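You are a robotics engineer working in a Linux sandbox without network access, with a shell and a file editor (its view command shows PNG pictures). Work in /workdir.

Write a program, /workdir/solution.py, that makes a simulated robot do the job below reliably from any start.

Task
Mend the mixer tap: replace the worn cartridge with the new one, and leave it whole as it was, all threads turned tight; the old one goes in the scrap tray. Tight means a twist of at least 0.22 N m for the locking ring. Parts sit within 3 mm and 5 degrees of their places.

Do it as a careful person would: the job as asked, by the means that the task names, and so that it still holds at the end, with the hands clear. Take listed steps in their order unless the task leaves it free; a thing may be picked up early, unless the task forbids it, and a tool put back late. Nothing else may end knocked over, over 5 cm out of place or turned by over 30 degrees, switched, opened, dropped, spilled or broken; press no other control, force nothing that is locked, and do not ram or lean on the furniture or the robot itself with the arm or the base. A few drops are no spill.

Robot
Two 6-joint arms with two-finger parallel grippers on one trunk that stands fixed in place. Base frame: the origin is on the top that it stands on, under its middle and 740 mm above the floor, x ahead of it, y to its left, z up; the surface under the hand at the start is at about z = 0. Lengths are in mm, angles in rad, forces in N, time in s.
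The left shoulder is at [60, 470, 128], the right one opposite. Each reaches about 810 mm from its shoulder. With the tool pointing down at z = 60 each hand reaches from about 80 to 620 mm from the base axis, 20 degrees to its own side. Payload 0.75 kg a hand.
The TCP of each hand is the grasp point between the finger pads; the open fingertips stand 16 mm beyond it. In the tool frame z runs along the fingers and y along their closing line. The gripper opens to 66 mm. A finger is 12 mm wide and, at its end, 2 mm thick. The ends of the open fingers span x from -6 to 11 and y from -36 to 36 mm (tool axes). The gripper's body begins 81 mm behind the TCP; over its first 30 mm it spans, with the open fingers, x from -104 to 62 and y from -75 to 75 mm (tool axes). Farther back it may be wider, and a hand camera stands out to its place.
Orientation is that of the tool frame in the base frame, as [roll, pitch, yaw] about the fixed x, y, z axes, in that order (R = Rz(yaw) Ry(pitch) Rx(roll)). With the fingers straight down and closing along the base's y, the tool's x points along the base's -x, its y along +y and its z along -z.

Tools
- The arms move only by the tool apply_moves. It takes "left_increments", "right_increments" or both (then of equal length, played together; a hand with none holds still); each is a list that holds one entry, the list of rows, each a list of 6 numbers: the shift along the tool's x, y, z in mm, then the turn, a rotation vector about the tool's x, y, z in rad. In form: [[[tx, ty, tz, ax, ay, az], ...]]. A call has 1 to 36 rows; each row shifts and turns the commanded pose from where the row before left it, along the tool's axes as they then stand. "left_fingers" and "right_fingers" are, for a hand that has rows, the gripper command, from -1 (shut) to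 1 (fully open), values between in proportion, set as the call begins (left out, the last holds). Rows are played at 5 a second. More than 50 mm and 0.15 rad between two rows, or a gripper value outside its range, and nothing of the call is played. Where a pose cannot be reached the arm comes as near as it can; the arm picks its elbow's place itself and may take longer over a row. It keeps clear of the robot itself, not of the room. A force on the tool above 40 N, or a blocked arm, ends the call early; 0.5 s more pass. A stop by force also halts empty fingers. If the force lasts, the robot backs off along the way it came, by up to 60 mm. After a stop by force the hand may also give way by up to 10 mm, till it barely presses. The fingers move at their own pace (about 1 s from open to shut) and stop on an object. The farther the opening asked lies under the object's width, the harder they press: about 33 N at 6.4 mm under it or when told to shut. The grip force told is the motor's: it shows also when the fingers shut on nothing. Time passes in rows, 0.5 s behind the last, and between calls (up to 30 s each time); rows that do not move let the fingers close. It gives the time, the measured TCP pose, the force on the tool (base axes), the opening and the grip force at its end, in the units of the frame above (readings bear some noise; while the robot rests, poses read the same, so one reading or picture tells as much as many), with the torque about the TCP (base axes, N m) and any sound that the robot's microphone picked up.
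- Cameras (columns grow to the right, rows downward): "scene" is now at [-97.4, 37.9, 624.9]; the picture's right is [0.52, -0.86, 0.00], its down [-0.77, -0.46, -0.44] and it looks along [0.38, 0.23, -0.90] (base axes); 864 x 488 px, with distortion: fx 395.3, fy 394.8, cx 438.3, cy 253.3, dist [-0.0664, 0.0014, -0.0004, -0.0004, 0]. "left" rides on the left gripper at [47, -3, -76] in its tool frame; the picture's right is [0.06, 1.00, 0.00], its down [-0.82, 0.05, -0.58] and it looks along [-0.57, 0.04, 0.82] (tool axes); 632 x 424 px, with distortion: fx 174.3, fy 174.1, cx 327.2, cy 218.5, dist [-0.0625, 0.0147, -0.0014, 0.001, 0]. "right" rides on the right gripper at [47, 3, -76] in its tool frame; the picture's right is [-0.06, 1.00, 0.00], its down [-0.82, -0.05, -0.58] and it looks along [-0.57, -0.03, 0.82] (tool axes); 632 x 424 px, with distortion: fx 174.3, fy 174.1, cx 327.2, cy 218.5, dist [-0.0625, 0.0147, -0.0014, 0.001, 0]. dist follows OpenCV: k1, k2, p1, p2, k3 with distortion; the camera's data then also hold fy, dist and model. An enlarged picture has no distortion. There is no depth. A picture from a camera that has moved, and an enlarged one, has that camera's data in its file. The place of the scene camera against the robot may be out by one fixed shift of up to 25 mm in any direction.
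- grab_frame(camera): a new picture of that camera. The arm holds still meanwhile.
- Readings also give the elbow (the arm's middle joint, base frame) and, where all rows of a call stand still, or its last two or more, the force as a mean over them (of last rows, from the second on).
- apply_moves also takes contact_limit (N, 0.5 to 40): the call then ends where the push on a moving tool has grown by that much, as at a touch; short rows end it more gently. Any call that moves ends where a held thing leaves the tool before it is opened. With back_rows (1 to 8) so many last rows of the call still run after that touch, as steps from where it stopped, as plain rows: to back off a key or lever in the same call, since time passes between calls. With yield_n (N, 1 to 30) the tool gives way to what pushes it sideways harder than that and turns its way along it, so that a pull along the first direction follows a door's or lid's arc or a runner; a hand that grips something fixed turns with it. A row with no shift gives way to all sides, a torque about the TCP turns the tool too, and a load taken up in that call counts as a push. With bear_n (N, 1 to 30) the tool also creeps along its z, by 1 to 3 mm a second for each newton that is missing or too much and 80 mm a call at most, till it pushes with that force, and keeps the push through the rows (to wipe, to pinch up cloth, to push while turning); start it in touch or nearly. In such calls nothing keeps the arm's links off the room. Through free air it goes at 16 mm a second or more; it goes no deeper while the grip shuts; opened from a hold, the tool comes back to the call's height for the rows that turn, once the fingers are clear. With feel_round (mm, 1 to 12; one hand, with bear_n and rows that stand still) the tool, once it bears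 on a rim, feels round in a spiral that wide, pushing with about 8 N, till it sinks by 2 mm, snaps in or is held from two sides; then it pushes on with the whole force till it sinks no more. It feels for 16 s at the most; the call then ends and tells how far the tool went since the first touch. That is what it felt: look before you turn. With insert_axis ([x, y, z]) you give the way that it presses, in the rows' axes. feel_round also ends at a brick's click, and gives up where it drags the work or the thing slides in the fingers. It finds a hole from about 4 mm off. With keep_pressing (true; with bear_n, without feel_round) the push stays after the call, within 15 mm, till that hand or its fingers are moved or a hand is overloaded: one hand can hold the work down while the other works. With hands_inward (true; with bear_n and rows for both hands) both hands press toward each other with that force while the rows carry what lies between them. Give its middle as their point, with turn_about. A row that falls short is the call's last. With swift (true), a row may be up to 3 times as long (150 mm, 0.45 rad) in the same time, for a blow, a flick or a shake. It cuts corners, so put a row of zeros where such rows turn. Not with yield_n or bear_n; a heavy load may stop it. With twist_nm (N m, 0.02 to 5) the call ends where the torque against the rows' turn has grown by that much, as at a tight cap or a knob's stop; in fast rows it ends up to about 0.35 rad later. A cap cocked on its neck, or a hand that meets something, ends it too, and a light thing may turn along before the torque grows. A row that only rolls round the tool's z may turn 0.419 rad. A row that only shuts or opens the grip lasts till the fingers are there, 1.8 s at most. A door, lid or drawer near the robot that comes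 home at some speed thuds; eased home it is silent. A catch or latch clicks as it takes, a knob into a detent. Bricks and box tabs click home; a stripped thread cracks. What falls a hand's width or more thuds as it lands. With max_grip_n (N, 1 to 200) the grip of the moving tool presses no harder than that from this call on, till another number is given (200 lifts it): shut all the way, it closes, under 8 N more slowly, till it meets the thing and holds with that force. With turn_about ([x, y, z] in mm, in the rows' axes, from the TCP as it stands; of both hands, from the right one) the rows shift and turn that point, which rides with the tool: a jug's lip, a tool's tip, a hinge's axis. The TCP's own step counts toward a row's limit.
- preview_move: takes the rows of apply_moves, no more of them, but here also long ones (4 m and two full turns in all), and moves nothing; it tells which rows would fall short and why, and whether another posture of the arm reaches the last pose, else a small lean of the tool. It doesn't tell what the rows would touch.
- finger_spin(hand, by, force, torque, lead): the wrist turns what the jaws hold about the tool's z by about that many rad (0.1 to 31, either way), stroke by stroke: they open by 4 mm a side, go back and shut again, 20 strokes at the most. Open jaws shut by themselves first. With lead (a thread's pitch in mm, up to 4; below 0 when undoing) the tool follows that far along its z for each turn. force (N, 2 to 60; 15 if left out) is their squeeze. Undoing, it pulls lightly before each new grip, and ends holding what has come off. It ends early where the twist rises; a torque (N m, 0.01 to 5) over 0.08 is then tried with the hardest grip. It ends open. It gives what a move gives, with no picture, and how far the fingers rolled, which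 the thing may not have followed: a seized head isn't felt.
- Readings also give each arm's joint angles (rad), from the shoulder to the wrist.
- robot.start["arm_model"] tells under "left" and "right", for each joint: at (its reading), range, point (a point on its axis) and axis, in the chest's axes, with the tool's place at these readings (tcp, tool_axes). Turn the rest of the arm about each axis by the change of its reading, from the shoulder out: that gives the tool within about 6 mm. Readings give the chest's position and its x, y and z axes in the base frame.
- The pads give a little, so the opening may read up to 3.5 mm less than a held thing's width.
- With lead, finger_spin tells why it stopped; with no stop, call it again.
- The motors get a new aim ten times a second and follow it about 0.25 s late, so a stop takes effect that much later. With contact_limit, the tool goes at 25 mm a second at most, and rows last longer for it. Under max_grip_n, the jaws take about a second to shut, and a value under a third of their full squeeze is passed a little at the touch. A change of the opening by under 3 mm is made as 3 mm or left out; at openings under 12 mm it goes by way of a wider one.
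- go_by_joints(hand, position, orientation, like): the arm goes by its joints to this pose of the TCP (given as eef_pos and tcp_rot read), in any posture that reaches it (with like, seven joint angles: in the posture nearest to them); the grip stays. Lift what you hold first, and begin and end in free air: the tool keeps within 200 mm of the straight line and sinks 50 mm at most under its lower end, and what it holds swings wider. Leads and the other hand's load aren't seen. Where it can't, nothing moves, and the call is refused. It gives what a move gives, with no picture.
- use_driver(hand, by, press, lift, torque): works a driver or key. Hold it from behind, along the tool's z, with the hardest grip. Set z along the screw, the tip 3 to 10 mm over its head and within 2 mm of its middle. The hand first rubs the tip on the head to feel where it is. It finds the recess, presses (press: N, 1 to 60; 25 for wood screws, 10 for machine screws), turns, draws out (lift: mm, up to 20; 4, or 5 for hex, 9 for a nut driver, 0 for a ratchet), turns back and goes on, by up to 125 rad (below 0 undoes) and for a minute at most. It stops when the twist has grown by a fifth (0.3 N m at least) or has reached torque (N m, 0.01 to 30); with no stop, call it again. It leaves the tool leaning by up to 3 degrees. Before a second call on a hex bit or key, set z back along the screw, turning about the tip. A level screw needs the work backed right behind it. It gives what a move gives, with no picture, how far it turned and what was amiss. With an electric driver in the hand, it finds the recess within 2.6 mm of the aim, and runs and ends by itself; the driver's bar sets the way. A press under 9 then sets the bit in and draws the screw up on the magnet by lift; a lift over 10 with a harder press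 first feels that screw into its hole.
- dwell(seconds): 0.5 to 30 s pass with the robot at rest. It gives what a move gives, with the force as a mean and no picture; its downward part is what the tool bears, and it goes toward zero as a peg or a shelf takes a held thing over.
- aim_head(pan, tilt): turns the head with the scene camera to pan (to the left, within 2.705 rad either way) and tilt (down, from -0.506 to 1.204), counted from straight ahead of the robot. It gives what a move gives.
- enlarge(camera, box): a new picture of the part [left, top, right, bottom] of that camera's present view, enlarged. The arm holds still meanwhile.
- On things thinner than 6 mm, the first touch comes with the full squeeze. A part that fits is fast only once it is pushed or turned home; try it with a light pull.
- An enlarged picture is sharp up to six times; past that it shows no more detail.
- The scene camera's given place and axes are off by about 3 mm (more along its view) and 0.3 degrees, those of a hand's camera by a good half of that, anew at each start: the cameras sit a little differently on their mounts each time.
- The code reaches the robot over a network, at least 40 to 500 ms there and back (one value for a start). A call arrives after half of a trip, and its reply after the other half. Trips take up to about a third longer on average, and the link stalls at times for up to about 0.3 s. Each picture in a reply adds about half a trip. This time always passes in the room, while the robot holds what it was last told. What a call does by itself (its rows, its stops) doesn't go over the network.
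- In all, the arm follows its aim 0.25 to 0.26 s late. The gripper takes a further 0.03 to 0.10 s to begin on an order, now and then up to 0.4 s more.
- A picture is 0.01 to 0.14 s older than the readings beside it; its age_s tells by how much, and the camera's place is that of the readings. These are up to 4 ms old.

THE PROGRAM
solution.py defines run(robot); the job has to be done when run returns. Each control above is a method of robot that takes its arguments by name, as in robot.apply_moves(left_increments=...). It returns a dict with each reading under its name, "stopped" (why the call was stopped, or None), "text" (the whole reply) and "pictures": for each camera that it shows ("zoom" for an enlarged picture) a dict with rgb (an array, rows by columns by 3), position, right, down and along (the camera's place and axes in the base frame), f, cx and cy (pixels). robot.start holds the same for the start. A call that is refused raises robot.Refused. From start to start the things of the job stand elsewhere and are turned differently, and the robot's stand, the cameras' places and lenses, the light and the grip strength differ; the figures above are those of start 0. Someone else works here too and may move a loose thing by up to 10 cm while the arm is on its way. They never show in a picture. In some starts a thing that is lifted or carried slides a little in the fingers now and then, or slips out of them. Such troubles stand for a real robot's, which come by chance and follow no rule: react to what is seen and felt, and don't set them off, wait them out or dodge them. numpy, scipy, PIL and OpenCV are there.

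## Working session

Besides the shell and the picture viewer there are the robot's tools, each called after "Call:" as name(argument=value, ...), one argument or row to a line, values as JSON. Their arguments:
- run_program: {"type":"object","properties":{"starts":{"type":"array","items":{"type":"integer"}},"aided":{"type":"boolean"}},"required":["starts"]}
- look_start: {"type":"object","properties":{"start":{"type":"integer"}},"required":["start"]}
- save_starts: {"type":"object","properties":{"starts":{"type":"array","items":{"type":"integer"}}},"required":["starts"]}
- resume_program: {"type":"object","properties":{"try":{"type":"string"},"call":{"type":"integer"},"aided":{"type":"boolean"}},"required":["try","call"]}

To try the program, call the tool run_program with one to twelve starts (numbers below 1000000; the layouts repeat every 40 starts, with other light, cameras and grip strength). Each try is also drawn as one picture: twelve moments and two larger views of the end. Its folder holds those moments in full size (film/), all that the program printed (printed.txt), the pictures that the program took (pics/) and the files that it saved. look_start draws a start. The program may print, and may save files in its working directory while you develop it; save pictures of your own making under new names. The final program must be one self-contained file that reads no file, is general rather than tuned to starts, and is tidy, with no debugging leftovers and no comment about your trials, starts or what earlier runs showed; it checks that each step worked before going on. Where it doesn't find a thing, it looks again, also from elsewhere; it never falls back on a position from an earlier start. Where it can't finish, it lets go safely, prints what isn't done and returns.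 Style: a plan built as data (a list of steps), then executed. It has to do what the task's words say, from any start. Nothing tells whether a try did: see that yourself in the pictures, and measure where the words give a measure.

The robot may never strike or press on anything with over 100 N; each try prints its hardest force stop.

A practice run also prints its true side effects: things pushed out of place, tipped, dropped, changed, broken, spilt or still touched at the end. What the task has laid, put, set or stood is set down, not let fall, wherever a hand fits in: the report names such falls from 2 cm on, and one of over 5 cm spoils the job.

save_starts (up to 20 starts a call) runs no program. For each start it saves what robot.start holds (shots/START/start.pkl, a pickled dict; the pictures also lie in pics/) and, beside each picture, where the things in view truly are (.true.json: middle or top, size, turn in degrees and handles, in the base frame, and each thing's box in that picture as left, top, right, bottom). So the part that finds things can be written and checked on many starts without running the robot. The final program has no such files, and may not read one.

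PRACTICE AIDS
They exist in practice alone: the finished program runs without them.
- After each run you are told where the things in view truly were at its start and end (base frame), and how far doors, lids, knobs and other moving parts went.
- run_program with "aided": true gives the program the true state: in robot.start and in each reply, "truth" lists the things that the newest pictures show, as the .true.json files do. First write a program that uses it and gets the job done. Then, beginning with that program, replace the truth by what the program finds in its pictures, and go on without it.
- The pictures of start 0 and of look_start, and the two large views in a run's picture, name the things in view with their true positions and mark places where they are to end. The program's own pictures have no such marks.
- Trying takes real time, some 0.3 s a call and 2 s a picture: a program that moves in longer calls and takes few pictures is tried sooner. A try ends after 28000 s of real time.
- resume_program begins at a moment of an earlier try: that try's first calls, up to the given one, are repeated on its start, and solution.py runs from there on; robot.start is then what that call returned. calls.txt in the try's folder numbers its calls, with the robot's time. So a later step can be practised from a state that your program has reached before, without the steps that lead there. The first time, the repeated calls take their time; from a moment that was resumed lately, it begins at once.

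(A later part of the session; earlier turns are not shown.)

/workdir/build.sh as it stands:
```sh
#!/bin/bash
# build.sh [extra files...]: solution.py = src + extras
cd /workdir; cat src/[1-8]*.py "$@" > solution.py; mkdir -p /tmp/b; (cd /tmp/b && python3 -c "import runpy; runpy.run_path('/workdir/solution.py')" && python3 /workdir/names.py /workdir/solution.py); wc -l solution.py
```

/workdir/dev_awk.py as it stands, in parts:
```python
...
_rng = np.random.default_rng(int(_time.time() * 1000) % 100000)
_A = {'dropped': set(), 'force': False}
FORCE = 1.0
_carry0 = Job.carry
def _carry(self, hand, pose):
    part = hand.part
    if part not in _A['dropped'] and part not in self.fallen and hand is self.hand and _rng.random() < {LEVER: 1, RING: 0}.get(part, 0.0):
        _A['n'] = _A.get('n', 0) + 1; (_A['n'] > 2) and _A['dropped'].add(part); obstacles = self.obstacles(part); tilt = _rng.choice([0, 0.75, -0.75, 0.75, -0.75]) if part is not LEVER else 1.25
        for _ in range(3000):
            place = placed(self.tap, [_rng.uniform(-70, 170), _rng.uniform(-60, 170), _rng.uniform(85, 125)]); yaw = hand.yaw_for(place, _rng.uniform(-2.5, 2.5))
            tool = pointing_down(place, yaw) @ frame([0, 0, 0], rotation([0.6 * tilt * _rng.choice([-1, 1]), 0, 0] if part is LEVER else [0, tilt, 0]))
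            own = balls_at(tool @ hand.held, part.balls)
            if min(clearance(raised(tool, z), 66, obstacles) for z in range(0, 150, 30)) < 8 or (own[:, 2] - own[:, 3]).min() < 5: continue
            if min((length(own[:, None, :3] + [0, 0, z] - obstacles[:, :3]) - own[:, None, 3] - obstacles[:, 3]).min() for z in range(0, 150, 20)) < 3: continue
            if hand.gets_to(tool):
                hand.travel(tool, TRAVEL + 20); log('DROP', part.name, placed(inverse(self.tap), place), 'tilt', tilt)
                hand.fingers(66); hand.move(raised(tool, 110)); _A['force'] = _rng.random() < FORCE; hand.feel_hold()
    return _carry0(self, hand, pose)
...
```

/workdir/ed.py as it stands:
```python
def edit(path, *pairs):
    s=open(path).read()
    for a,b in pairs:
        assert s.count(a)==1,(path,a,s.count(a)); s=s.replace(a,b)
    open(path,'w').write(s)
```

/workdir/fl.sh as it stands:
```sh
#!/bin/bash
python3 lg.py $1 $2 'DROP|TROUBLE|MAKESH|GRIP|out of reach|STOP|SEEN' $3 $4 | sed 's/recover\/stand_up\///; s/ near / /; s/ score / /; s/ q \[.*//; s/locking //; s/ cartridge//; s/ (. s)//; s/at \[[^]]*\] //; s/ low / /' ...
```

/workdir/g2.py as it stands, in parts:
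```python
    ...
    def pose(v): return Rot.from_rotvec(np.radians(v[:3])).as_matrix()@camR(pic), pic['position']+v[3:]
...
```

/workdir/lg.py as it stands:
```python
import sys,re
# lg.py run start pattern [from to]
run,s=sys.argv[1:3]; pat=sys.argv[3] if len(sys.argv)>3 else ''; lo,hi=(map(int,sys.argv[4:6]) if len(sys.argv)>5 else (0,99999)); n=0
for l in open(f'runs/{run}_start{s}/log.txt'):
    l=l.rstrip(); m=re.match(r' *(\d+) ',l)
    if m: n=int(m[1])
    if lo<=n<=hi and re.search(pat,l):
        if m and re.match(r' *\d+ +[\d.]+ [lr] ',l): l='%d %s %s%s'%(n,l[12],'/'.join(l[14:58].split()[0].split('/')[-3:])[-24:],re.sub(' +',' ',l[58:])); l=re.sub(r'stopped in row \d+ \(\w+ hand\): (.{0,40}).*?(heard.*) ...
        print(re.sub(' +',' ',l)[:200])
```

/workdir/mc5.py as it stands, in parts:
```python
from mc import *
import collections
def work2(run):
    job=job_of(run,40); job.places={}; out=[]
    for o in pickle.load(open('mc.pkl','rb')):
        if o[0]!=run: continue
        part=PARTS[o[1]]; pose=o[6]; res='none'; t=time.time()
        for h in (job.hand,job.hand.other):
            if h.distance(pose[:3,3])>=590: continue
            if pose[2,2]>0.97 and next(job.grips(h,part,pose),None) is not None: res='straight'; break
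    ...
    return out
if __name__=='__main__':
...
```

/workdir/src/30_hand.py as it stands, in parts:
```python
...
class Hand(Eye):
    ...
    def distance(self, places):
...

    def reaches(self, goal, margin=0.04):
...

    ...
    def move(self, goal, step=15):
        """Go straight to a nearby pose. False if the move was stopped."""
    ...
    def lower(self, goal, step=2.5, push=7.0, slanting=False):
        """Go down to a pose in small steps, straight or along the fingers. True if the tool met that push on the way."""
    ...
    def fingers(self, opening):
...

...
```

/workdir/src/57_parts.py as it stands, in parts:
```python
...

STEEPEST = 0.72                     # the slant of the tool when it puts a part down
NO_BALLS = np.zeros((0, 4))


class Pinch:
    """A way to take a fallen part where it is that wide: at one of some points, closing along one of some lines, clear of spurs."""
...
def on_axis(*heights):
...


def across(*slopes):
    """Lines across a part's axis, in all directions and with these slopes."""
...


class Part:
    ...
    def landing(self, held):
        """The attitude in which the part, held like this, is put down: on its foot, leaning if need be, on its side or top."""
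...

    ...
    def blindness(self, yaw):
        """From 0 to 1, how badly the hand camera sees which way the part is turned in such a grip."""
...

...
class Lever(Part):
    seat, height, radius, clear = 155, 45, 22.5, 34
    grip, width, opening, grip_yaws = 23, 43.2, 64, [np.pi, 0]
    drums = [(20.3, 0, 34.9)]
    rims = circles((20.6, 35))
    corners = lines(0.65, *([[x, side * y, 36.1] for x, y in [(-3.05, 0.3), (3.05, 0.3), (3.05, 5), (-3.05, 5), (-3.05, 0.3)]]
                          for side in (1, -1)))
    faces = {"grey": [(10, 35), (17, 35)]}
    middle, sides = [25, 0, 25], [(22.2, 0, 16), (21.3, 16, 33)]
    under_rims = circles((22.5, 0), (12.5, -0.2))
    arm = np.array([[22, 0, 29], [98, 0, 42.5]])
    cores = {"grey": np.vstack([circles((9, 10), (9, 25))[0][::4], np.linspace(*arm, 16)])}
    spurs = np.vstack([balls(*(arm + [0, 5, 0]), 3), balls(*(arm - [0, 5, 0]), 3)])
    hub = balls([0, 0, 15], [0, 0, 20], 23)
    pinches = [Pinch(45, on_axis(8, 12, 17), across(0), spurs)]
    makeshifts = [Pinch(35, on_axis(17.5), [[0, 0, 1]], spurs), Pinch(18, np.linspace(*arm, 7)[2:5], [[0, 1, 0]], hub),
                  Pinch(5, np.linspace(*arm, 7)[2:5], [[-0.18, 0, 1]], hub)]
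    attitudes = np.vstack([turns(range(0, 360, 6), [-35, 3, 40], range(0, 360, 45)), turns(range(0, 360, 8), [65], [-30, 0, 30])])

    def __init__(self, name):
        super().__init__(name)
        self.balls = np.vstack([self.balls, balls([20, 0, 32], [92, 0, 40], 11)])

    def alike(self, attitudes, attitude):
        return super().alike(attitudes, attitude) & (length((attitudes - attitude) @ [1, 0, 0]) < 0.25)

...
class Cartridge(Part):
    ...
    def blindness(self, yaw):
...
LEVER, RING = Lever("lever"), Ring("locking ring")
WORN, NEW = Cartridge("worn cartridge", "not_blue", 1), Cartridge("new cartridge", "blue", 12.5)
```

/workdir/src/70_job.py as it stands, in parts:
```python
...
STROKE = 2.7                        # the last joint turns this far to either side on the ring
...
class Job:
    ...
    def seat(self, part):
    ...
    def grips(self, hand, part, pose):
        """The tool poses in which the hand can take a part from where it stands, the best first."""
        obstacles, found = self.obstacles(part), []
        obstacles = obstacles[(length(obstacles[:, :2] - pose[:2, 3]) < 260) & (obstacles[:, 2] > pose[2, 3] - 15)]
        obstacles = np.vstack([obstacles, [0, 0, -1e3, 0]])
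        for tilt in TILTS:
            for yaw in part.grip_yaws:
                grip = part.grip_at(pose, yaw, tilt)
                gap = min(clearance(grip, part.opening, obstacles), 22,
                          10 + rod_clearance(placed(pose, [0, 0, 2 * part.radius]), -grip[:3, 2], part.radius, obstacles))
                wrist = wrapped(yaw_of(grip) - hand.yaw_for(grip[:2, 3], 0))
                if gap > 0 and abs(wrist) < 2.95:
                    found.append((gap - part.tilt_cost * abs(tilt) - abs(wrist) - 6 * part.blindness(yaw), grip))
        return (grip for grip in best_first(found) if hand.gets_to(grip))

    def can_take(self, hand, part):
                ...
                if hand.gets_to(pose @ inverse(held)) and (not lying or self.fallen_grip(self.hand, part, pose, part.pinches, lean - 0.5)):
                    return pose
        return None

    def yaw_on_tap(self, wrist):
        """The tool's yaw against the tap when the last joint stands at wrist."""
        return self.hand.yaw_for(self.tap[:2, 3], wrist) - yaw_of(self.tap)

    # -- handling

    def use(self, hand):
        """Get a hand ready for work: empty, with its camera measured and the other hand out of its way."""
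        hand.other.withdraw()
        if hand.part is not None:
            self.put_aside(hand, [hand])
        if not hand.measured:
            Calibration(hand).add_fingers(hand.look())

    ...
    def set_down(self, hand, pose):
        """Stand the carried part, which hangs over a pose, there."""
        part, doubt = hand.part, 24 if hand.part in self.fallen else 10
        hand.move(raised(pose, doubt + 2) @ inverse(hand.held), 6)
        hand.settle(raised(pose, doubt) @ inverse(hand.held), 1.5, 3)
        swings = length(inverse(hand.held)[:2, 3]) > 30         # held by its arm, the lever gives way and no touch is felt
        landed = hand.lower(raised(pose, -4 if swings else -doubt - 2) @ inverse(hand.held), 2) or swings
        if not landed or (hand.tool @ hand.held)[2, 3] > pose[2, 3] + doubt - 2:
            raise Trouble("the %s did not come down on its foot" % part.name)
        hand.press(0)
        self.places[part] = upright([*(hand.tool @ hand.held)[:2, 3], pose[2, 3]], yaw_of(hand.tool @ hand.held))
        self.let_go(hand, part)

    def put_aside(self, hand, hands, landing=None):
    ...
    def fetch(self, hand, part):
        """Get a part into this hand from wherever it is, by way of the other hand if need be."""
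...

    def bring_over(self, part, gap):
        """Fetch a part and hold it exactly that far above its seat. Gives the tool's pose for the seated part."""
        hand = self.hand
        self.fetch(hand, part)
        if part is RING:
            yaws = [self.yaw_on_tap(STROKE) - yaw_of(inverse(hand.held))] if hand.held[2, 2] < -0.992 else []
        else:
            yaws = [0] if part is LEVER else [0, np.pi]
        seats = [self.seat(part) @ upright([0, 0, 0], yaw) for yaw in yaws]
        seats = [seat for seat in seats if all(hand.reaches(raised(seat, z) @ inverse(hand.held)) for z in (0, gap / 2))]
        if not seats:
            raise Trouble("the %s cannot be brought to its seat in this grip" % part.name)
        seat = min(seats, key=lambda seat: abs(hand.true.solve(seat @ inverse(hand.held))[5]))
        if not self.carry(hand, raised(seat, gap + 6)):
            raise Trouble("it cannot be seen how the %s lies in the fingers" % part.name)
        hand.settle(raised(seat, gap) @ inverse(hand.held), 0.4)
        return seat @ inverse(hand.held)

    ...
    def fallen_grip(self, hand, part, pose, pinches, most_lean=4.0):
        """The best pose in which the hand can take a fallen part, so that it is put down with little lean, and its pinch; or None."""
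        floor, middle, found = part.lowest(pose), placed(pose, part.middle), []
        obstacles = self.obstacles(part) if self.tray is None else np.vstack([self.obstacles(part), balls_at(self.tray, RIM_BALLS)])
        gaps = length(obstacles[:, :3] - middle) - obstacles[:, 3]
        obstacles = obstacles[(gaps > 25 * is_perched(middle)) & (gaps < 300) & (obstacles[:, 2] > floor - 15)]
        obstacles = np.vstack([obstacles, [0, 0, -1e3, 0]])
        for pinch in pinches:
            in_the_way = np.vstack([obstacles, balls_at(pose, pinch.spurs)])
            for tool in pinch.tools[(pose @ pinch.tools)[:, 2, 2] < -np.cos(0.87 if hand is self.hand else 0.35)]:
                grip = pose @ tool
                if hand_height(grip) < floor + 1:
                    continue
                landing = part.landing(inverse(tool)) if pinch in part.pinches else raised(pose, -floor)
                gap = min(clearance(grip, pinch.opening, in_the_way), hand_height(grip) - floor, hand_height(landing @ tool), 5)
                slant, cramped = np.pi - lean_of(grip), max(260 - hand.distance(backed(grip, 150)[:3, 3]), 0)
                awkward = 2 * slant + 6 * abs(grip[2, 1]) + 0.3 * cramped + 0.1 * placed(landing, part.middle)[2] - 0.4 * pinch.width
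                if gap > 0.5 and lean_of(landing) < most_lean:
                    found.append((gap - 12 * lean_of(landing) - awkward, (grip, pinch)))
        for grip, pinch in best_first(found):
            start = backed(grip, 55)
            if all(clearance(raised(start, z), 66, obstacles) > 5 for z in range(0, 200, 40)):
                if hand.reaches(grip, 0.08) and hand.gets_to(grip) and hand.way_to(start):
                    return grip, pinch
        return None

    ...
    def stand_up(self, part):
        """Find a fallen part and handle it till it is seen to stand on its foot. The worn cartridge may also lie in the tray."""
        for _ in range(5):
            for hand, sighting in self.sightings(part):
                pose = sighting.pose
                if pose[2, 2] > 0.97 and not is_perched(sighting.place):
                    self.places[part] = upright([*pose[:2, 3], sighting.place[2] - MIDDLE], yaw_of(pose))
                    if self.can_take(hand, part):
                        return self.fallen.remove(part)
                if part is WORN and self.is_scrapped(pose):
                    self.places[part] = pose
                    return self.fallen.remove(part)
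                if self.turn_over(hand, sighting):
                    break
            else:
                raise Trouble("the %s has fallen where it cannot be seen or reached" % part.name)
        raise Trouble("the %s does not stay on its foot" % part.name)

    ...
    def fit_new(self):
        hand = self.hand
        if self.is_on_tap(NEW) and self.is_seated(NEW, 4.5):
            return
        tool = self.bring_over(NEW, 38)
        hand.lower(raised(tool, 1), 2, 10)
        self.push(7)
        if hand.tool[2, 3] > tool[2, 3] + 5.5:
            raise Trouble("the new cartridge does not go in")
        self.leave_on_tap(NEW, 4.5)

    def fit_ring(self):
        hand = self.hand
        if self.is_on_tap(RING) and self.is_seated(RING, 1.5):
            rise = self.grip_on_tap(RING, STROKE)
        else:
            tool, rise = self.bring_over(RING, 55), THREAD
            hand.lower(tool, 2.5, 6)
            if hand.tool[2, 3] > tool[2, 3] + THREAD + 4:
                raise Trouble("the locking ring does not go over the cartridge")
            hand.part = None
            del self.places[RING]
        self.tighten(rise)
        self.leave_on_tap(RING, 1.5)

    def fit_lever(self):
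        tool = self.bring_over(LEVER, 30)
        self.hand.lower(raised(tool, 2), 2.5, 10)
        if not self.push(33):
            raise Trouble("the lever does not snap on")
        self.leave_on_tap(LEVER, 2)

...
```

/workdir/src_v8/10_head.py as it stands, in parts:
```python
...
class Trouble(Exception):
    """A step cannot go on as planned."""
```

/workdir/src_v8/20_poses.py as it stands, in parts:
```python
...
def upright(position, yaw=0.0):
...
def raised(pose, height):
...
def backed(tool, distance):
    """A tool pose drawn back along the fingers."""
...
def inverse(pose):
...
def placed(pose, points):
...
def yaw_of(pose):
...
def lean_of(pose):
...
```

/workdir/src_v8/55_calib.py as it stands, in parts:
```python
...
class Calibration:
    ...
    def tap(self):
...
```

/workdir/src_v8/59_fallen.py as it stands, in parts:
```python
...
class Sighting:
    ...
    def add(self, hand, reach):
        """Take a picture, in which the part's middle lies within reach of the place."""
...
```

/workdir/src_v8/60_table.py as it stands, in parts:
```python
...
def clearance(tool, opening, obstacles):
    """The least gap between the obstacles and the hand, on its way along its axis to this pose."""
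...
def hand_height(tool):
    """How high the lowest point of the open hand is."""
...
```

Call:
run_program(
  starts=[246,256,257,258,259,260],
  aided=true,
)

```text
start 246: the program ran to its end; ended at 810 s after 574 calls; force stops 0; side effects: none; picture: runs/042_start246/film.png
truly, at the start (base frame, mm): new cartridge middle [169.0, 197.0, 34.0], turned 134.0 degrees; locking ring middle [320.0, 20.0, 141.0], turned -90.0 degrees; tap lever middle [320.0, 58.0, 177.0], turned -90.0 degrees; tray top [310.0, 290.0, 4.0], turned -55.0 degrees; scrap tray middle [310.0, 290.0, 13.0], turned -55.0 degrees
truly, at the end (base frame, mm): new cartridge middle [169.0, 197.0, 34.0], turned 134.0 degrees; locking ring middle [320.0, 20.0, 141.0], turned -90.0 degrees; tap lever middle [319.0, 58.0, 177.0], turned -89.0 degrees; tray top [310.0, 290.0, 4.0], turned -55.0 degrees; scrap tray middle [310.0, 290.0, 13.0], turned -55.0 degrees; shelf stud box middle [110.0, 670.0, 14.0], turned -172.0 degrees
Trouble: the lever slipped out.
Trouble: the lever slipped out.
Trouble: the lever slipped out.
The tap is mended.
calls 574 clock 810.4 real 725 MB 385

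start 256: the program ran to its end; ended at 775 s after 564 calls; force stops 0; side effects: none; picture: runs/042_start256/film.png
truly, at the start (base frame, mm): new cartridge middle [9.0, 281.0, 34.0], turned 69.0 degrees; locking ring middle [170.0, -30.0, 141.0], turned -90.0 degrees; tap lever middle [170.0, 8.0, 177.0], turned -90.0 degrees; tray top [160.0, 239.0, 4.0], turned -97.0 degrees; scrap tray middle [160.0, 239.0, 13.0], turned -97.0 degrees
truly, at the end (base frame, mm): new cartridge middle [9.0, 281.0, 34.0], turned 69.0 degrees; locking ring middle [170.0, -30.0, 141.0], turned -90.0 degrees; tap lever middle [170.0, 8.0, 177.0], turned -90.0 degrees; tray top [160.0, 239.0, 4.0], turned -97.0 degrees; scrap tray middle [160.0, 239.0, 13.0], turned -97.0 degrees
Trouble: the lever slipped out.
Trouble: the lever cannot be brought to its seat in this grip.
Trouble: the lever slipped out.
Trouble: the lever cannot be brought to its seat in this grip.
The tap is mended.
calls 564 clock 775.4 real 706 MB 395

start 257: the program ran to its end; ended at 744 s after 611 calls; force stops 0; side effects: mx lever is still touched; picture: runs/042_start257/film.png
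truly, at the start (base frame, mm): new cartridge middle [58.0, 119.0, 34.0], turned 26.0 degrees; locking ring middle [170.0, -30.0, 141.0], turned -90.0 degrees; tap lever middle [170.0, 8.0, 177.0], turned -90.0 degrees; tray top [195.0, 278.0, 4.0], turned 31.0 degrees; scrap tray middle [195.0, 278.0, 13.0], turned 31.0 degrees
truly, at the end (base frame, mm): new cartridge middle [58.0, 104.0, 34.0], turned 36.0 degrees; locking ring middle [170.0, -30.0, 141.0], turned -90.0 degrees; tap lever middle [302.0, 478.0, 304.0], turned -78.0 degrees; worn cartridge middle [170.0, -30.0, 146.0], turned -90.0 degrees; tray top [195.0, 278.0, 4.0], turned 31.0 degrees; scrap tray middle [195.0, 278.0, 13.0], turned 31.0 degrees
Trouble: the lever slipped out.
Trouble: the lever did not come down on its foot.
Trouble: the lever did not come down on its foot.
Trouble: the lever did not come down on its foot.
Trouble: the lever did not come down on its foot.
Trouble: the lever did not come down on its foot.
Trouble: the lever did not come down on its foot.
Trouble: the lever did not come down on its foot.
Trouble: the lever did not come down on its foot.
Trouble: the lever did not come down on its foot.
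Trouble: the lever did not come down on its foot.
Trouble: the lever did not come down on its foot.
Not done: pull the lever off and put it aside; push the lever on; take the hands away.
calls 611 clock 743.8 real 792 MB 354

start 258: the program ran to its end; ended at 641 s after 459 calls; force stops 0; side effects: none; picture: runs/042_start258/film.png
truly, at the start (base frame, mm): new cartridge middle [240.0, 222.0, 34.0], turned 131.0 degrees; locking ring middle [320.0, 20.0, 141.0], turned -90.0 degrees; tap lever middle [320.0, 58.0, 177.0], turned -90.0 degrees; tray top [224.0, 399.0, 4.0], turned -115.0 degrees; scrap tray middle [224.0, 399.0, 13.0], turned -115.0 degrees
truly, at the end (base frame, mm): new cartridge middle [240.0, 222.0, 34.0], turned 131.0 degrees; locking ring middle [320.0, 20.0, 141.0], turned -90.0 degrees; tap lever middle [320.0, 58.0, 177.0], turned -90.0 degrees; tray top [224.0, 399.0, 4.0], turned -115.0 degrees; scrap tray middle [224.0, 399.0, 13.0], turned -115.0 degrees; shelf stud box middle [110.0, 670.0, 14.0], turned -172.0 degrees
Trouble: the lever slipped out.
Trouble: the lever slipped out.
The tap is mended.
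calls 459 clock 641.3 real 557 MB 392

start 259: the program ran to its end; ended at 853 s after 524 calls; force stops 0; side effects: none; picture: runs/042_start259/film.png
truly, at the start (base frame, mm): new cartridge middle [30.0, 112.0, 34.0], turned 8.0 degrees; locking ring middle [170.0, -30.0, 141.0], turned -90.0 degrees; tap lever middle [170.0, 8.0, 177.0], turned -90.0 degrees; tray top [145.0, 229.0, 4.0], turned -75.0 degrees; scrap tray middle [145.0, 229.0, 13.0], turned -75.0 degrees; leaflet middle [369.0, 58.0, 133.0], turned -88.0 degrees
truly, at the end (base frame, mm): new cartridge middle [26.0, 112.0, 34.0], turned 13.0 degrees; locking ring middle [170.0, -30.0, 141.0], turned -90.0 degrees; tap lever middle [-58.0, 172.0, 61.0], turned -68.0 degrees; worn cartridge middle [170.0, -30.0, 146.0], turned -90.0 degrees; tray top [145.0, 229.0, 4.0], turned -75.0 degrees; scrap tray middle [145.0, 229.0, 13.0], turned -75.0 degrees
Trouble: the lever slipped out.
Trouble: the lever has fallen where it cannot be seen or reached.
Trouble: the lever has fallen where it cannot be seen or reached.
Trouble: the lever has fallen where it cannot be seen or reached.
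Trouble: the lever has fallen where it cannot be seen or reached.
Trouble: the lever has fallen where it cannot be seen or reached.
Not done: pull the lever off and put it aside; push the lever on; take the hands away.
calls 524 clock 852.3 real 793 MB 380

start 260: the program ran to its end; ended at 1102 s after 677 calls; force stops 0; side effects: none; picture: runs/042_start260/film.png
truly, at the start (base frame, mm): new cartridge middle [157.0, -190.0, 34.0], turned -117.0 degrees; locking ring middle [80.0, 180.0, 141.0], turned 90.0 degrees; tap lever middle [80.0, 142.0, 177.0], turned 90.0 degrees; tray top [33.0, -196.0, 4.0], turned 74.0 degrees; shelf stud box middle [290.0, -470.0, 14.0], turned 8.0 degrees
truly, at the end (base frame, mm): new cartridge middle [157.0, -190.0, 34.0], turned -117.0 degrees; locking ring middle [80.0, 180.0, 141.0], turned 90.0 degrees; tap lever middle [80.0, 142.0, 177.0], turned 91.0 degrees; tray top [33.0, -196.0, 4.0], turned 74.0 degrees; shelf stud box middle [290.0, -470.0, 14.0], turned 8.0 degrees
Trouble: the lever slipped out.
Trouble: the lever cannot be brought to its seat in this grip.
Trouble: the lever slipped out.
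Trouble: the lever cannot be brought to its seat in this grip.
Trouble: the lever cannot be brought to its seat in this grip.
Trouble: the lever slipped out.
Trouble: the lever cannot be brought to its seat in this grip.
The tap is mended.
calls 677 clock 1101.9 real 998 MB 391
```

```bash
cd /workdir && for s in 246 256 258 260; do echo == $s; ./fl.sh 042 $s | grep "DROP\|MAKESH\|TROUBLE" | head -14; done; for s in 257 259; do echo == $s; ./fl.sh 042 $s | head -20; done; python3 lg.py 042 257 'MATCH|set_down/move|TROUBLE|feel_hold|press' 90 230 | cut -c1-190
```

```text
== 246
DROP lever [105.62 114.9 89.71] tilt 1.25
 68 TROUBLE remove/put_aside/feel_hold: the lever slipped out
DROP lever [ 77.82 145.36 90.06] tilt 1.25
 194 TROUBLE fit_lever/bring_over/feel_hold: the lever slipped out
DROP lever [140.63 68.75 121.6 ] tilt 1.25
 250 TROUBLE fit_lever/bring_over/feel_hold: the lever slipped out
 268 MAKESHIFT lever width 5 askew 80 in tap [132. 56. 22.]
== 256
DROP lever [108.25 117.09 103.26] tilt 1.25
 76 TROUBLE remove/put_aside/feel_hold: the lever slipped out
 232 TROUBLE fit_lever/bring_over: the lever cannot be brought to its seat in this grip
DROP lever [123.38 152.27 111.5 ] tilt 1.25
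 248 TROUBLE free_hands/put_aside/feel_hold: the lever slipped out
 248 TROUBLE fit_lever/bring_over: the lever cannot be brought to its seat in this grip
 276 MAKESHIFT lever width 5 askew 80 in tap [194. 74. 22.]
== 258
DROP lever [ 6.2 85.99 85.07] tilt 1.25
 80 TROUBLE remove/put_aside/feel_hold: the lever slipped out
DROP lever [101.23 88.5 118.24] tilt 1.25
 218 TROUBLE fit_lever/bring_over/feel_hold: the lever slipped out
 242 MAKESHIFT lever width 5 askew 80 in tap [ 76. 216. 17.]
== 260
DROP lever [ 75.75 127.56 114.21] tilt 1.25
 74 TROUBLE remove/put_aside/feel_hold: the lever slipped out
 338 TROUBLE fit_lever/bring_over: the lever cannot be brought to its seat in this grip
DROP lever [-49.63 86.95 94.81] tilt 1.25
 351 TROUBLE free_hands/put_aside/feel_hold: the lever slipped out
 351 TROUBLE fit_lever/bring_over: the lever cannot be brought to its seat in this grip
 447 TROUBLE fit_lever/bring_over: the lever cannot be brought to its seat in this grip
DROP lever [ 90.15 127.65 85.71] tilt 1.25
 463 TROUBLE free_hands/put_aside/feel_hold: the lever slipped out
 463 TROUBLE fit_lever/bring_over: the lever cannot be brought to its seat in this grip
 513 TROUBLE fit_lever/bring_over/fetch/stand_up/turn_over/put_aside/stance/gets_to/way_to/route: the left arm cannot reach there
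 513 TROUBLE fit_lever/bring_over/fetch/stand_up/turn_over/put_aside/stance/gets_to/way_to/route: the left arm cannot reach there
== 257
DROP lever [155.18 132.6 108.94] tilt 1.25
 67 TROUBLE remove/put_aside/feel_hold: the lever slipped out
 92 SEEN3 left lever [ 89. 219. 18.] 0.59 tilt 177 1.9 err [1. 4. 4.] TRUE [118. 191. 16.] 174
 94 GRIP slant 43 side 0 swing 140 lean 90 height 20.0
 97 SEEN4 left lever [108. 202. 18.] 0.58 tilt 179 -3.8 err [ 1. 3. -0.] TRUE [118. 191. 16.] 174
 121 NO GRIP regular [-60. 190. 56.] most 1.1 (0.2 s)
 123 GRIP? slant 36 side 2 swing 54 lean 13 height 45.5
 155 TROUBLE remove/stand_up/turn_over/put_aside/set_down: the lever did not come down on its foot
 164 GRIP? slant 30 side 2 swing 60 lean 18 height 41.6
 196 TROUBLE free_hands/put_aside/set_down: the lever did not come down on its foot
 212 NO GRIP regular [-60. 190. 56.] most 1.1 (0.2 s)
 215 GRIP? slant 36 side 2 swing 54 lean 13 height 45.5
 246 TROUBLE remove/stand_up/sightings/see_fallen/use/put_aside/set_down: the lever did not come down on its foot
 255 GRIP? slant 30 side 2 swing 60 lean 18 height 41.6
 285 TROUBLE free_hands/put_aside/set_down: the lever did not come down on its foot
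 301 NO GRIP regular [-60. 190. 56.] most 1.1 (0.3 s)
 304 GRIP? slant 36 side 2 swing 54 lean 13 height 45.5
 338 TROUBLE remove/stand_up/sightings/see_fallen/use/put_aside/set_down: the lever did not come down on its foot
 349 GRIP? slant 30 side 2 swing 60 lean 18 height 41.6
 379 TROUBLE free_hands/put_aside/set_down: the lever did not come down on its foot
== 259
DROP lever [152.59 102.73 115.61] tilt 1.25
 64 TROUBLE remove/put_aside/feel_hold: the lever slipped out
 89 SEEN3 left lever [ 65. 199. 18.] 0.55 tilt 157 6.7 err [-3. -2. 8.] TRUE [ 94. 218. 32.] 158
 91 GRIP slant 18 side 5 swing 140 lean 90 height 19.5
 94 SEEN4 left lever [ 84. 208. 18.] 0.54 tilt 4 -1.1 err [ -0. -0. -12.] TRUE [ 94. 218. 32.] 158
 108 SEEN3 left lever [124. 258. 18.] 0.60 tilt 159 2.3 err [-3. -1. 3.] TRUE [ 94. 218. 32.] 158
 110 GRIP slant 19 side 2 swing 140 lean 90 height 21.0
 113 SEEN4 left lever [ 84. 209. 18.] 0.62 tilt 159 0.3 err [-4. -1. 1.] TRUE [ 94. 218. 32.] 158
 139 NO GRIP regular [-60. 190. 21.] most 1.1 (0.1 s)
   ...154 more
 308 SEEN3 left lever [-51. 190. 18.] 0.20 tilt 7 2.1 err [ 25. -35. -31.] TRUE [-46. 176. 61.] 88
 321 SEEN3 left lever [-60. 189. 18.] 0.24 tilt 177 4.3 err [-10. -36. -39.] TRUE [-46. 176. 61.] 88
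 334 SEEN3 left lever [-53. 230. 18.] 0.24 tilt 12 -2.8 err [ 3. 35. -45.] TRUE [-46. 176. 61.] 88
 334 TROUBLE remove/stand_up: the lever has fallen where it cannot be seen or reached
 355 SEEN3 left lever [-51. 190. 18.] 0.26 tilt 176 1.9 err [ -8. -37. -42.] TRUE [-46. 176. 61.] 88
 381 SEEN3 left lever [-53. 230. 18.] 0.23 tilt 15 -2.3 err [ 4. 35. -45.] TRUE [-46. 176. 61.] 88
 381 TROUBLE remove/stand_up: the lever has fallen where it cannot be seen or reached
 402 SEEN3 left lever [-51. 190. 18.] 0.23 tilt 5 2.0 err [ -6. -36. -33.] TRUE [-46. 176. 61.] 88
 415 SEEN3 left lever [-60. 189. 18.] 0.22 tilt 87 -0.4 err [-30. -17. -18.] TRUE [-46. 176. 61.] 88
 428 SEEN3 left lever [-53. 230. 18.] 0.23 tilt 12 -3.5 err [-22. 25. -46.] TRUE [-46. 176. 61.] 88
111 l stand_up/turn_over/press p 83.1 211.0 34.5 tilt43.0 q6-0.49 F -0.3 0.4 0.1 tw 0.02 w 66.1
112 l feel_hold/holds/fingers p 83.3 210.4 34.1 tilt42.7 q6-0.49 F 0.5 2.5 -0.4 tw 0.04 w 44.0
 126 MATCH remove/stand_up/turn_over/put_aside/carry/check_hold lever share 0.00 none (0.1 s)
127 l feel_hold/holds/fingers p -59.6 186.1 89.0 tilt47.8 q6-1.92 F 1.3 -4.1 -2.4 tw 0.04 w 44.0
 128 MATCH remove/stand_up/turn_over/put_aside/carry/check_hold lever share 0.00 none (0.1 s)
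129 l feel_hold/holds/fingers p -59.4 185.3 89.3 tilt47.9 q6-1.93 F -0.8 -4.8 -4.4 tw-0.09 w 44.0
130 l set_down/move/follow p -60.5 186.8 86.7 tilt47.8 q6-1.93 F -0.1 -1.8 2.8 tw 0.08 w 44.0
 155 TROUBLE remove/stand_up/turn_over/put_aside/set_down: the lever did not come down on its foot
 167 MATCH free_hands/put_aside/carry/check_hold lever share 0.00 none (0.1 s)
168 l feel_hold/holds/fingers p -100.3 174.5 86.9 tilt47.5 q6-2.15 F -1.1 8.0 -3.1 tw-0.01 w 42.8
 169 MATCH free_hands/put_aside/carry/check_hold lever share 0.00 none (0.1 s)
170 l feel_hold/holds/fingers p -99.3 174.7 86.4 tilt47.3 q6-2.14 F 0.1 -1.4 -0.8 tw-0.01 w 42.8
171 l set_down/move/follow p -101.9 171.4 83.8 tilt47.6 q6-2.16 F 1.2 -2.7 3.1 tw 0.03 w 42.8
 196 TROUBLE free_hands/put_aside/set_down: the lever did not come down on its foot
 219 MATCH remove/stand_up/sightings/see_fallen/use/put_aside/carry/check_hold lever share 0.00 none (0.1 s)
220 l feel_hold/holds/fingers p -61.5 185.8 89.1 tilt47.9 q6-1.89 F 1.7 -3.6 -2.3 tw 0.01 w 42.8
 221 MATCH remove/stand_up/sightings/see_fallen/use/put_aside/carry/check_hold lever share 0.00 none (0.1 s)
222 l feel_hold/holds/fingers p -61.6 185.2 89.0 tilt48.0 q6-1.89 F 1.5 -3.1 -1.2 tw 0.03 w 42.8
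223 l set_down/move/follow p -62.1 188.2 85.9 tilt48.1 q6-1.93 F -1.0 -2.0 3.5 tw 0.03 w 42.8
```

```bash
cd /workdir && python3 lg.py 042 256 'MATCH|TROUBLE|grasp/fingers' 190 232 | cut -c1-200;  python3 lg.py 042 260 'MATCH|TROUBLE|grasp/fingers' 300 338 | cut -c1-200; python3 lg.py 042 260 'MATCH|TROUBLE|grasp/fingers' 410 447 | cut -c1-200; python3 lg.py 041 255 'MATCH|TROUBLE|grasp/fingers' 30 160 | cut -c1-200; python3 lg.py 040 250 'MATCH|TROUBLE|grasp/fingers' 560 592 | cut -c1-200; grep -l "brought to its seat" runs/03[3-9]*/printed.txt
```

```text
 194 MATCH fit_lever/bring_over/fetch/pick lever share 0.00 none (0.0 s)
 203 MATCH fit_lever/bring_over/fetch/pick/search/spot lever share 0.98 at [-113.3 115.8 3.3] off [1.7 0. 0.6] turn [ 0. -0. 1.7] (0.1 s)
 208 MATCH fit_lever/bring_over/fetch/pick lever share 1.00 at [-113.9 115.1 0.1] off [ 0.9 0.5 -3.2] turn [ 0. -0.2 -0.2] (0.1 s)
229 l pick/grasp/fingers p -114.1 115.4 22.7 tilt 9.6 q6 2.11 F -1.1 -5.1 0.4 tw 0.03 w 43.0
 232 MATCH fit_lever/bring_over/fetch/pick/check_hold lever share 1.00 at [-99.3 123.9 115.5] off [ 0.6 -1. -0.9] turn [-0.1 -0. 1.2] held [-3.5 0.6 23.2] (0.1 s)
 232 TROUBLE fit_lever/bring_over: the lever cannot be brought to its seat in this grip
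 317 MATCH fit_lever/bring_over/fetch/pick/search/spot lever share 1.00 at [268.3 158.3 2.7] off [-0.9 0.3 2.7] turn [ 0. -0.1 -0.3] (0.1 s)
 320 MATCH fit_lever/bring_over/fetch/pick lever share 0.95 at [267.6 157.5 0.2] off [-1.1 -0.1 -2.5] turn [ 0.3 0.1 -0.3] (0.1 s)
335 l pick/grasp/fingers p 268.7 157.3 22.6 tilt 0.3 q6-1.40 F 0.2 -0.9 -0.9 tw 0.01 w 43.0
 338 MATCH fit_lever/bring_over/fetch/pick/check_hold lever share 1.00 at [266.7 158.2 30.1] off [-0.5 -1.2 -0.8] turn [-0.1 0.1 0.2] held [-1.2 0.2 23.2] (0.1 s)
 338 TROUBLE fit_lever/bring_over: the lever cannot be brought to its seat in this grip
 421 MATCH fit_lever/bring_over/fetch/pick/search/spot lever share 0.98 at [128.9 243.7 39.4] off [ 1.2 -0.7 -0.6] turn [-0.1 0. -0.6] (0.1 s)
 426 MATCH fit_lever/bring_over/fetch/pick lever share 0.95 at [128.6 242.6 37.7] off [ 1.1 -0.3 -1.6] turn [-0. -0. -0.3] (0.1 s)
444 l pick/grasp/fingers p 129.2 243.1 61.2 tilt19.3 q6 2.52 F -0.2 -2.1 0.2 tw 0.03 w 43.0
 447 MATCH fit_lever/bring_over/fetch/pick/check_hold lever share 0.99 at [128.6 282.9 145.7] off [-0.1 -0.4 0.1] turn [-1.1 0.2 0.2] held [-7.3 0.9 22.3] (0.2 s)
 447 TROUBLE fit_lever/bring_over: the lever cannot be brought to its seat in this grip
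 30 MATCH remove/take_off/pull_loose/grip_on_tap/see_on_tap lever share 0.97 seat [0.1 0.1 0.1] turn [-0. 0.1 0.1] (0.1 s)
44 l rip_on_tap/grasp/fingers p 0.2 0.4 177.3 tilt 0.0 q6-0.02 F -0.7 5.3 -4.4 tw-0.02 w 43.2
 49 MATCH remove/take_off/check_hold lever share 1.00 at [ 80.5 177.3 185. ] off [ 0.6 0.1 -0.9] turn [-0.3 -0.2 -0.4] held [-0.4 -0.3 23.1] (0.1 s)
 62 TROUBLE remove/put_aside/feel_hold: the lever slipped out
 93 MATCH fit_lever/bring_over/fetch/pick/search/spot lever share 0.93 at [230.8 -19.2 2.7] off [-0. -0.9 2.7] turn [ 0. -0.1 2.5] (0.1 s)
 96 MATCH fit_lever/bring_over/fetch/pick lever share 0.96 at [230.6 -19.8 0.7] off [-0. -0.7 -2. ] turn [ 0. -0.1 -0.3] (0.1 s)
115 l pick/grasp/fingers p 230.7 -18.9 24.7 tilt 0.5 q6-2.19 F -0.6 3.2 -0.5 tw 0.00 w 43.2
 118 MATCH fit_lever/bring_over/fetch/pick/check_hold lever share 0.98 at [229.4 -17.4 37.8] off [-0.8 0.9 -0.8] turn [0.3 0.5 0.2] held [-0.8 0.2 24.8] (0.2 s)
 118 TROUBLE fit_lever/bring_over: the lever cannot be brought to its seat in this grip
 128 MATCH free_hands/put_aside/carry/check_hold lever share 0.97 at [258.4 190.3 30.9] off [-0.5 0.2 -3.7] turn [0.1 2.1 0.1] held [-1.3 0. 28.6] (0.1 s)
 146 MATCH fit_lever/bring_over/fetch/pick/search/spot lever share 0.87 at [259.5 191.5 4.1] off [-0.5 0.9 4.1] turn [0. 0.1 0.4] (0.1 s)
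 149 MATCH fit_lever/bring_over/fetch/pick lever share 0.91 at [260.2 191. 0.9] off [ 0.6 -0.6 -3.2] turn [-0.1 0.2 -0.3] (0.1 s)
 561 MATCH fit_new/leave_on_tap/is_seated/see_on_tap new cartridge share 0.76 seat [0.4 0.2 1.4] turn [-0.1 0.1 0.2] (0.1 s)
 568 MATCH fit_ring/bring_over/fetch/pick/search/spot locking ring share 0.89 at [173.1 62.4 35.8] off [ 2.2 -0.7 -4.2] turn [ 0.3 0.2 -0. ] (0.1 s)
 573 MATCH fit_ring/bring_over/fetch/pick locking ring share 0.97 at [173.7 61.9 35.9] off [ 0.4 -0.7 0.1] turn [-0.1 -0.2 0. ] (0.1 s)
587 l pick/grasp/fingers p 173.4 61.6 57.5 tilt28.1 q6-1.70 F -1.6 -3.8 0.7 tw 0.04 w 52.5
 590 MATCH fit_ring/bring_over/fetch/pick/check_hold locking ring share 0.93 at [123.1 86.4 139.1] off [-0.5 -0.6 0.3] turn [-0.4 -0.5 0. ] held [-9.8 0.3 18.9] (0.2 s)
 590 TROUBLE fit_ring/bring_over: the locking ring cannot be brought to its seat in this grip
```

```bash
cd /workdir && python3 - <<'E'
from ed import edit
edit('src/57_parts.py',
('seat, height, radius, clear = 155, 45, 22.5, 34','seat, height, radius, clear = 155, 45, 22.5, 35'),
('''    makeshifts = [Pinch(35, on_axis(17.5), [[0, 0, 1]], spurs), Pinch(18, np.linspace(*arm, 7)[2:5], [[0, 1, 0]], hub),
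                  Pinch(5, np.linspace(*arm, 7)[2:5], [[-0.18, 0, 1]], hub)]
''','''    makeshifts = [Pinch(45, on_axis(12), across(0), spurs), Pinch(35, on_axis(17.5), [[0, 0, 1]], spurs),
                  Pinch(18, np.linspace(*arm, 7)[2:5], [[0, 1, 0]], hub), Pinch(5, np.linspace(*arm, 7)[2:5], [[-0.18, 0, 1]], hub)]
'''),
('''STEEPEST = 0.72                     # the slant of the tool when it puts a part down
''','''STEEPEST = 0.72                     # the slant of the tool when it puts a part down
LOW_MIDDLE = 41.0                   # a part that is put down with its middle higher than this is on its end
'''))
edit('src/70_job.py',
('''                if gap > 0 and abs(wrist) < 2.95:
                    found.append((gap - part.tilt_cost * abs(tilt) - abs(wrist) - 6 * part.blindness(yaw), grip))
''','''                if gap > 0 and abs(wrist) < 2.95:
                    useless = part is LEVER and not self.seats(part, inverse(grip) @ pose)
                    found.append((gap - part.tilt_cost * abs(tilt) - abs(wrist) - 6 * part.blindness(yaw) - 15 * useless, grip))
'''),
('''    # -- handling
''','''    def seats(self, part, held):
        """The poses on the tap to which the hand can bring a part that it holds like this."""
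        if part is RING:
            yaws = [self.yaw_on_tap(STROKE) - yaw_of(inverse(held))] if held[2, 2] < -0.992 else []
        else:
            yaws = [0] if part is LEVER else [0, np.pi]
        seats = [self.seat(part) @ upright([0, 0, 0], yaw) for yaw in yaws]
        return [seat for seat in seats if all(self.hand.reaches(raised(seat, z) @ inverse(held)) for z in (0, part.clear / 2 - 2.5))]

    # -- handling
'''),
('''    def bring_over(self, part, gap):
        """Fetch a part and hold it exactly that far above its seat. Gives the tool's pose for the seated part."""
        hand = self.hand
        self.fetch(hand, part)
        if part is RING:
            yaws = [self.yaw_on_tap(STROKE) - yaw_of(inverse(hand.held))] if hand.held[2, 2] < -0.992 else []
        else:
            yaws = [0] if part is LEVER else [0, np.pi]
        seats = [self.seat(part) @ upright([0, 0, 0], yaw) for yaw in yaws]
        seats = [seat for seat in seats if all(hand.reaches(raised(seat, z) @ inverse(hand.held)) for z in (0, gap / 2))]
        if not seats:
            raise Trouble("the %s cannot be brought to its seat in this grip" % part.name)
''','''    def bring_over(self, part):
        """Fetch a part and hold it exactly over its seat, just clear of the tap. Gives the tool's pose for the seated part."""
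        hand, gap = self.hand, part.clear - 5
        for _ in range(3):
            self.fetch(hand, part)
            seats = self.seats(part, hand.held)
            if seats:
                break
            self.put_aside(hand, [hand])
        else:
            raise Trouble("the %s cannot be brought to its seat in this grip" % part.name)
'''),
('self.bring_over(NEW, 38)','self.bring_over(NEW)'),('self.bring_over(RING, 55)','self.bring_over(RING)'),('self.bring_over(LEVER, 30)','self.bring_over(LEVER)'),
('''        """Stand the carried part, which hangs over a pose, there."""
        part, doubt = hand.part, 24 if hand.part in self.fallen else 10
''','''        """Stand the carried part, which hangs over a pose, there. One that counts as fallen is left however it lands."""
        part, doubt = hand.part, 24 if hand.part in self.fallen else 10
'''),
('''        landed = hand.lower(raised(pose, -4 if swings else -doubt - 2) @ inverse(hand.held), 2) or swings
        if not landed or (hand.tool @ hand.held)[2, 3] > pose[2, 3] + doubt - 2:
''','''        touched = hand.lower(raised(pose, -4 if swings else -doubt - 2) @ inverse(hand.held), 2)
        if part not in self.fallen and (not touched or (hand.tool @ hand.held)[2, 3] > pose[2, 3] + doubt - 2):
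            self.fallen.add(part)
'''),
('''                landing = part.landing(inverse(tool)) if pinch in part.pinches else raised(pose, -floor)
                gap = min(clearance(grip, pinch.opening, in_the_way), hand_height(grip) - floor, hand_height(landing @ tool), 5)
                slant, cramped = np.pi - lean_of(grip), max(260 - hand.distance(backed(grip, 150)[:3, 3]), 0)
                awkward = 2 * slant + 6 * abs(grip[2, 1]) + 0.3 * cramped + 0.1 * placed(landing, part.middle)[2] - 0.4 * pinch.width
                if gap > 0.5 and lean_of(landing) < most_lean:
                    found.append((gap - 12 * lean_of(landing) - awkward, (grip, pinch)))
''','''                landing = part.landing(inverse(tool)) if pinch in part.pinches else raised(pose, -floor)
                lean, height = lean_of(landing), placed(landing, part.middle)[2]
                gap = min(clearance(grip, pinch.opening, in_the_way), hand_height(grip) - floor, hand_height(landing @ tool), 5)
                if gap > 0.5 and lean < most_lean and height < max(LOW_MIDDLE, middle[2] - floor + 1):
                    slant, cramped = np.pi - lean_of(grip), max(260 - hand.distance(backed(grip, 150)[:3, 3]), 0)
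                    awkward = 2 * slant + 6 * abs(grip[2, 1]) + 0.3 * cramped + 0.15 * height - 0.4 * pinch.width
                    found.append((gap - 12 * lean - awkward, (grip, pinch)))
'''),
('''The worn cartridge may also lie in the tray."""
        for _ in range(5):''','''The worn cartridge may also lie in the tray."""
        for _ in range(7):'''))
E
grep -n "fallen\b" src/70_job.py; OMP_NUM_THREADS=1 python3 mc5.py
```

```text
23:        self.fallen = set()         # those of them that may not stand on their feet, ready to be picked
29:        """Note that a part has fallen from about this pose."""
31:        self.fallen.add(part)
78:        self.fallen.add(part)
106:        self.fallen.discard(part)
171:        obstacles, nearest = (self.obstacles(None), 300) if part in self.fallen else (self.obstacles(part), 220)
265:        """Stand the carried part, which hangs over a pose, there. One that counts as fallen is left however it lands."""
266:        part, doubt = hand.part, 24 if hand.part in self.fallen else 10
271:        if part not in self.fallen and (not touched or (hand.tool @ hand.held)[2, 3] > pose[2, 3] + doubt - 2):
272:            self.fallen.add(part)
320:            elif part in self.fallen:
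325:                self.fallen.add(part)
467:    # -- fallen parts
470:        """Where the middle of a fallen part may lie: on the tap, where the table has changed, where the head does not see."""
487:    def see_fallen(self, hand, part, place):
498:        """Sightings of a fallen part, each with the hand that made it. The second hand comes if the first one cannot take it."""
501:                sighting = self.see_fallen(hand, part, place)
507:        """The best pose in which the hand can take a fallen part, so that it is put down with little lean, and its pinch; or None."""
534:        """Go to a fallen part and look again. Gives the grip and pinch for it; None if it is out of reach or not there after all."""
553:        """Take a fallen part and put it down on its foot, or else so that it lies better. False if it is out of reach."""
576:        """Find a fallen part and handle it till it is seen to stand on its foot. The worn cartridge may also lie in the tray."""
583:                        return self.fallen.remove(part)
586:                    return self.fallen.remove(part)
590:                raise Trouble("the %s has fallen where it cannot be seen or reached" % part.name)
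645:        elif part in self.fallen:
654:            if WORN in self.fallen and not self.is_on_tap(WORN):
('lever', 'foot') [('make18', 15), ('none', 7), ('pinch45', 30), ('straight', 30)]
('lever', 'side') [('make35', 5), ('make5', 6), ('none', 9), ('pinch45', 47)]
('lever', 'top') [('make45', 1), ('none', 10), ('pinch45', 73)]
('locking ring', 'foot') [('none', 22), ('pinch53', 12), ('straight', 71)]
('locking ring', 'side') [('make25', 12), ('none', 18), ('pinch53', 77)]
('locking ring', 'top') [('none', 20), ('pinch53', 67)]
('worn cartridge', 'side') [('make35', 16), ('none', 31), ('pinch22', 14), ('pinch35', 47)]
[(('none', False), 100), (('none', True), 114), (('ok', False), 423), (('ok', True), 3)] 10.52228856086731
```

```bash
cd /workdir && python3 - <<'E'
from ed import edit
edit('dev_awk.py',('FORCE = 1.0','FORCE = 0.0'),('else 1.25','else _rng.uniform(0, 0.4)'),
("[_rng.uniform(-70, 170), _rng.uniform(-60, 170), _rng.uniform(85, 125)]","[_rng.uniform(-100, 220), _rng.uniform(-30, 200), _rng.uniform(170, 235)]"),
("hand.fingers(66); hand.move(raised(tool, 110));","hand.fingers(hand.width + 6);"))
E
./build.sh dev_tail.py dev_fall.py dev_awk.py | tail -1
```

```text
2407 solution.py
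```

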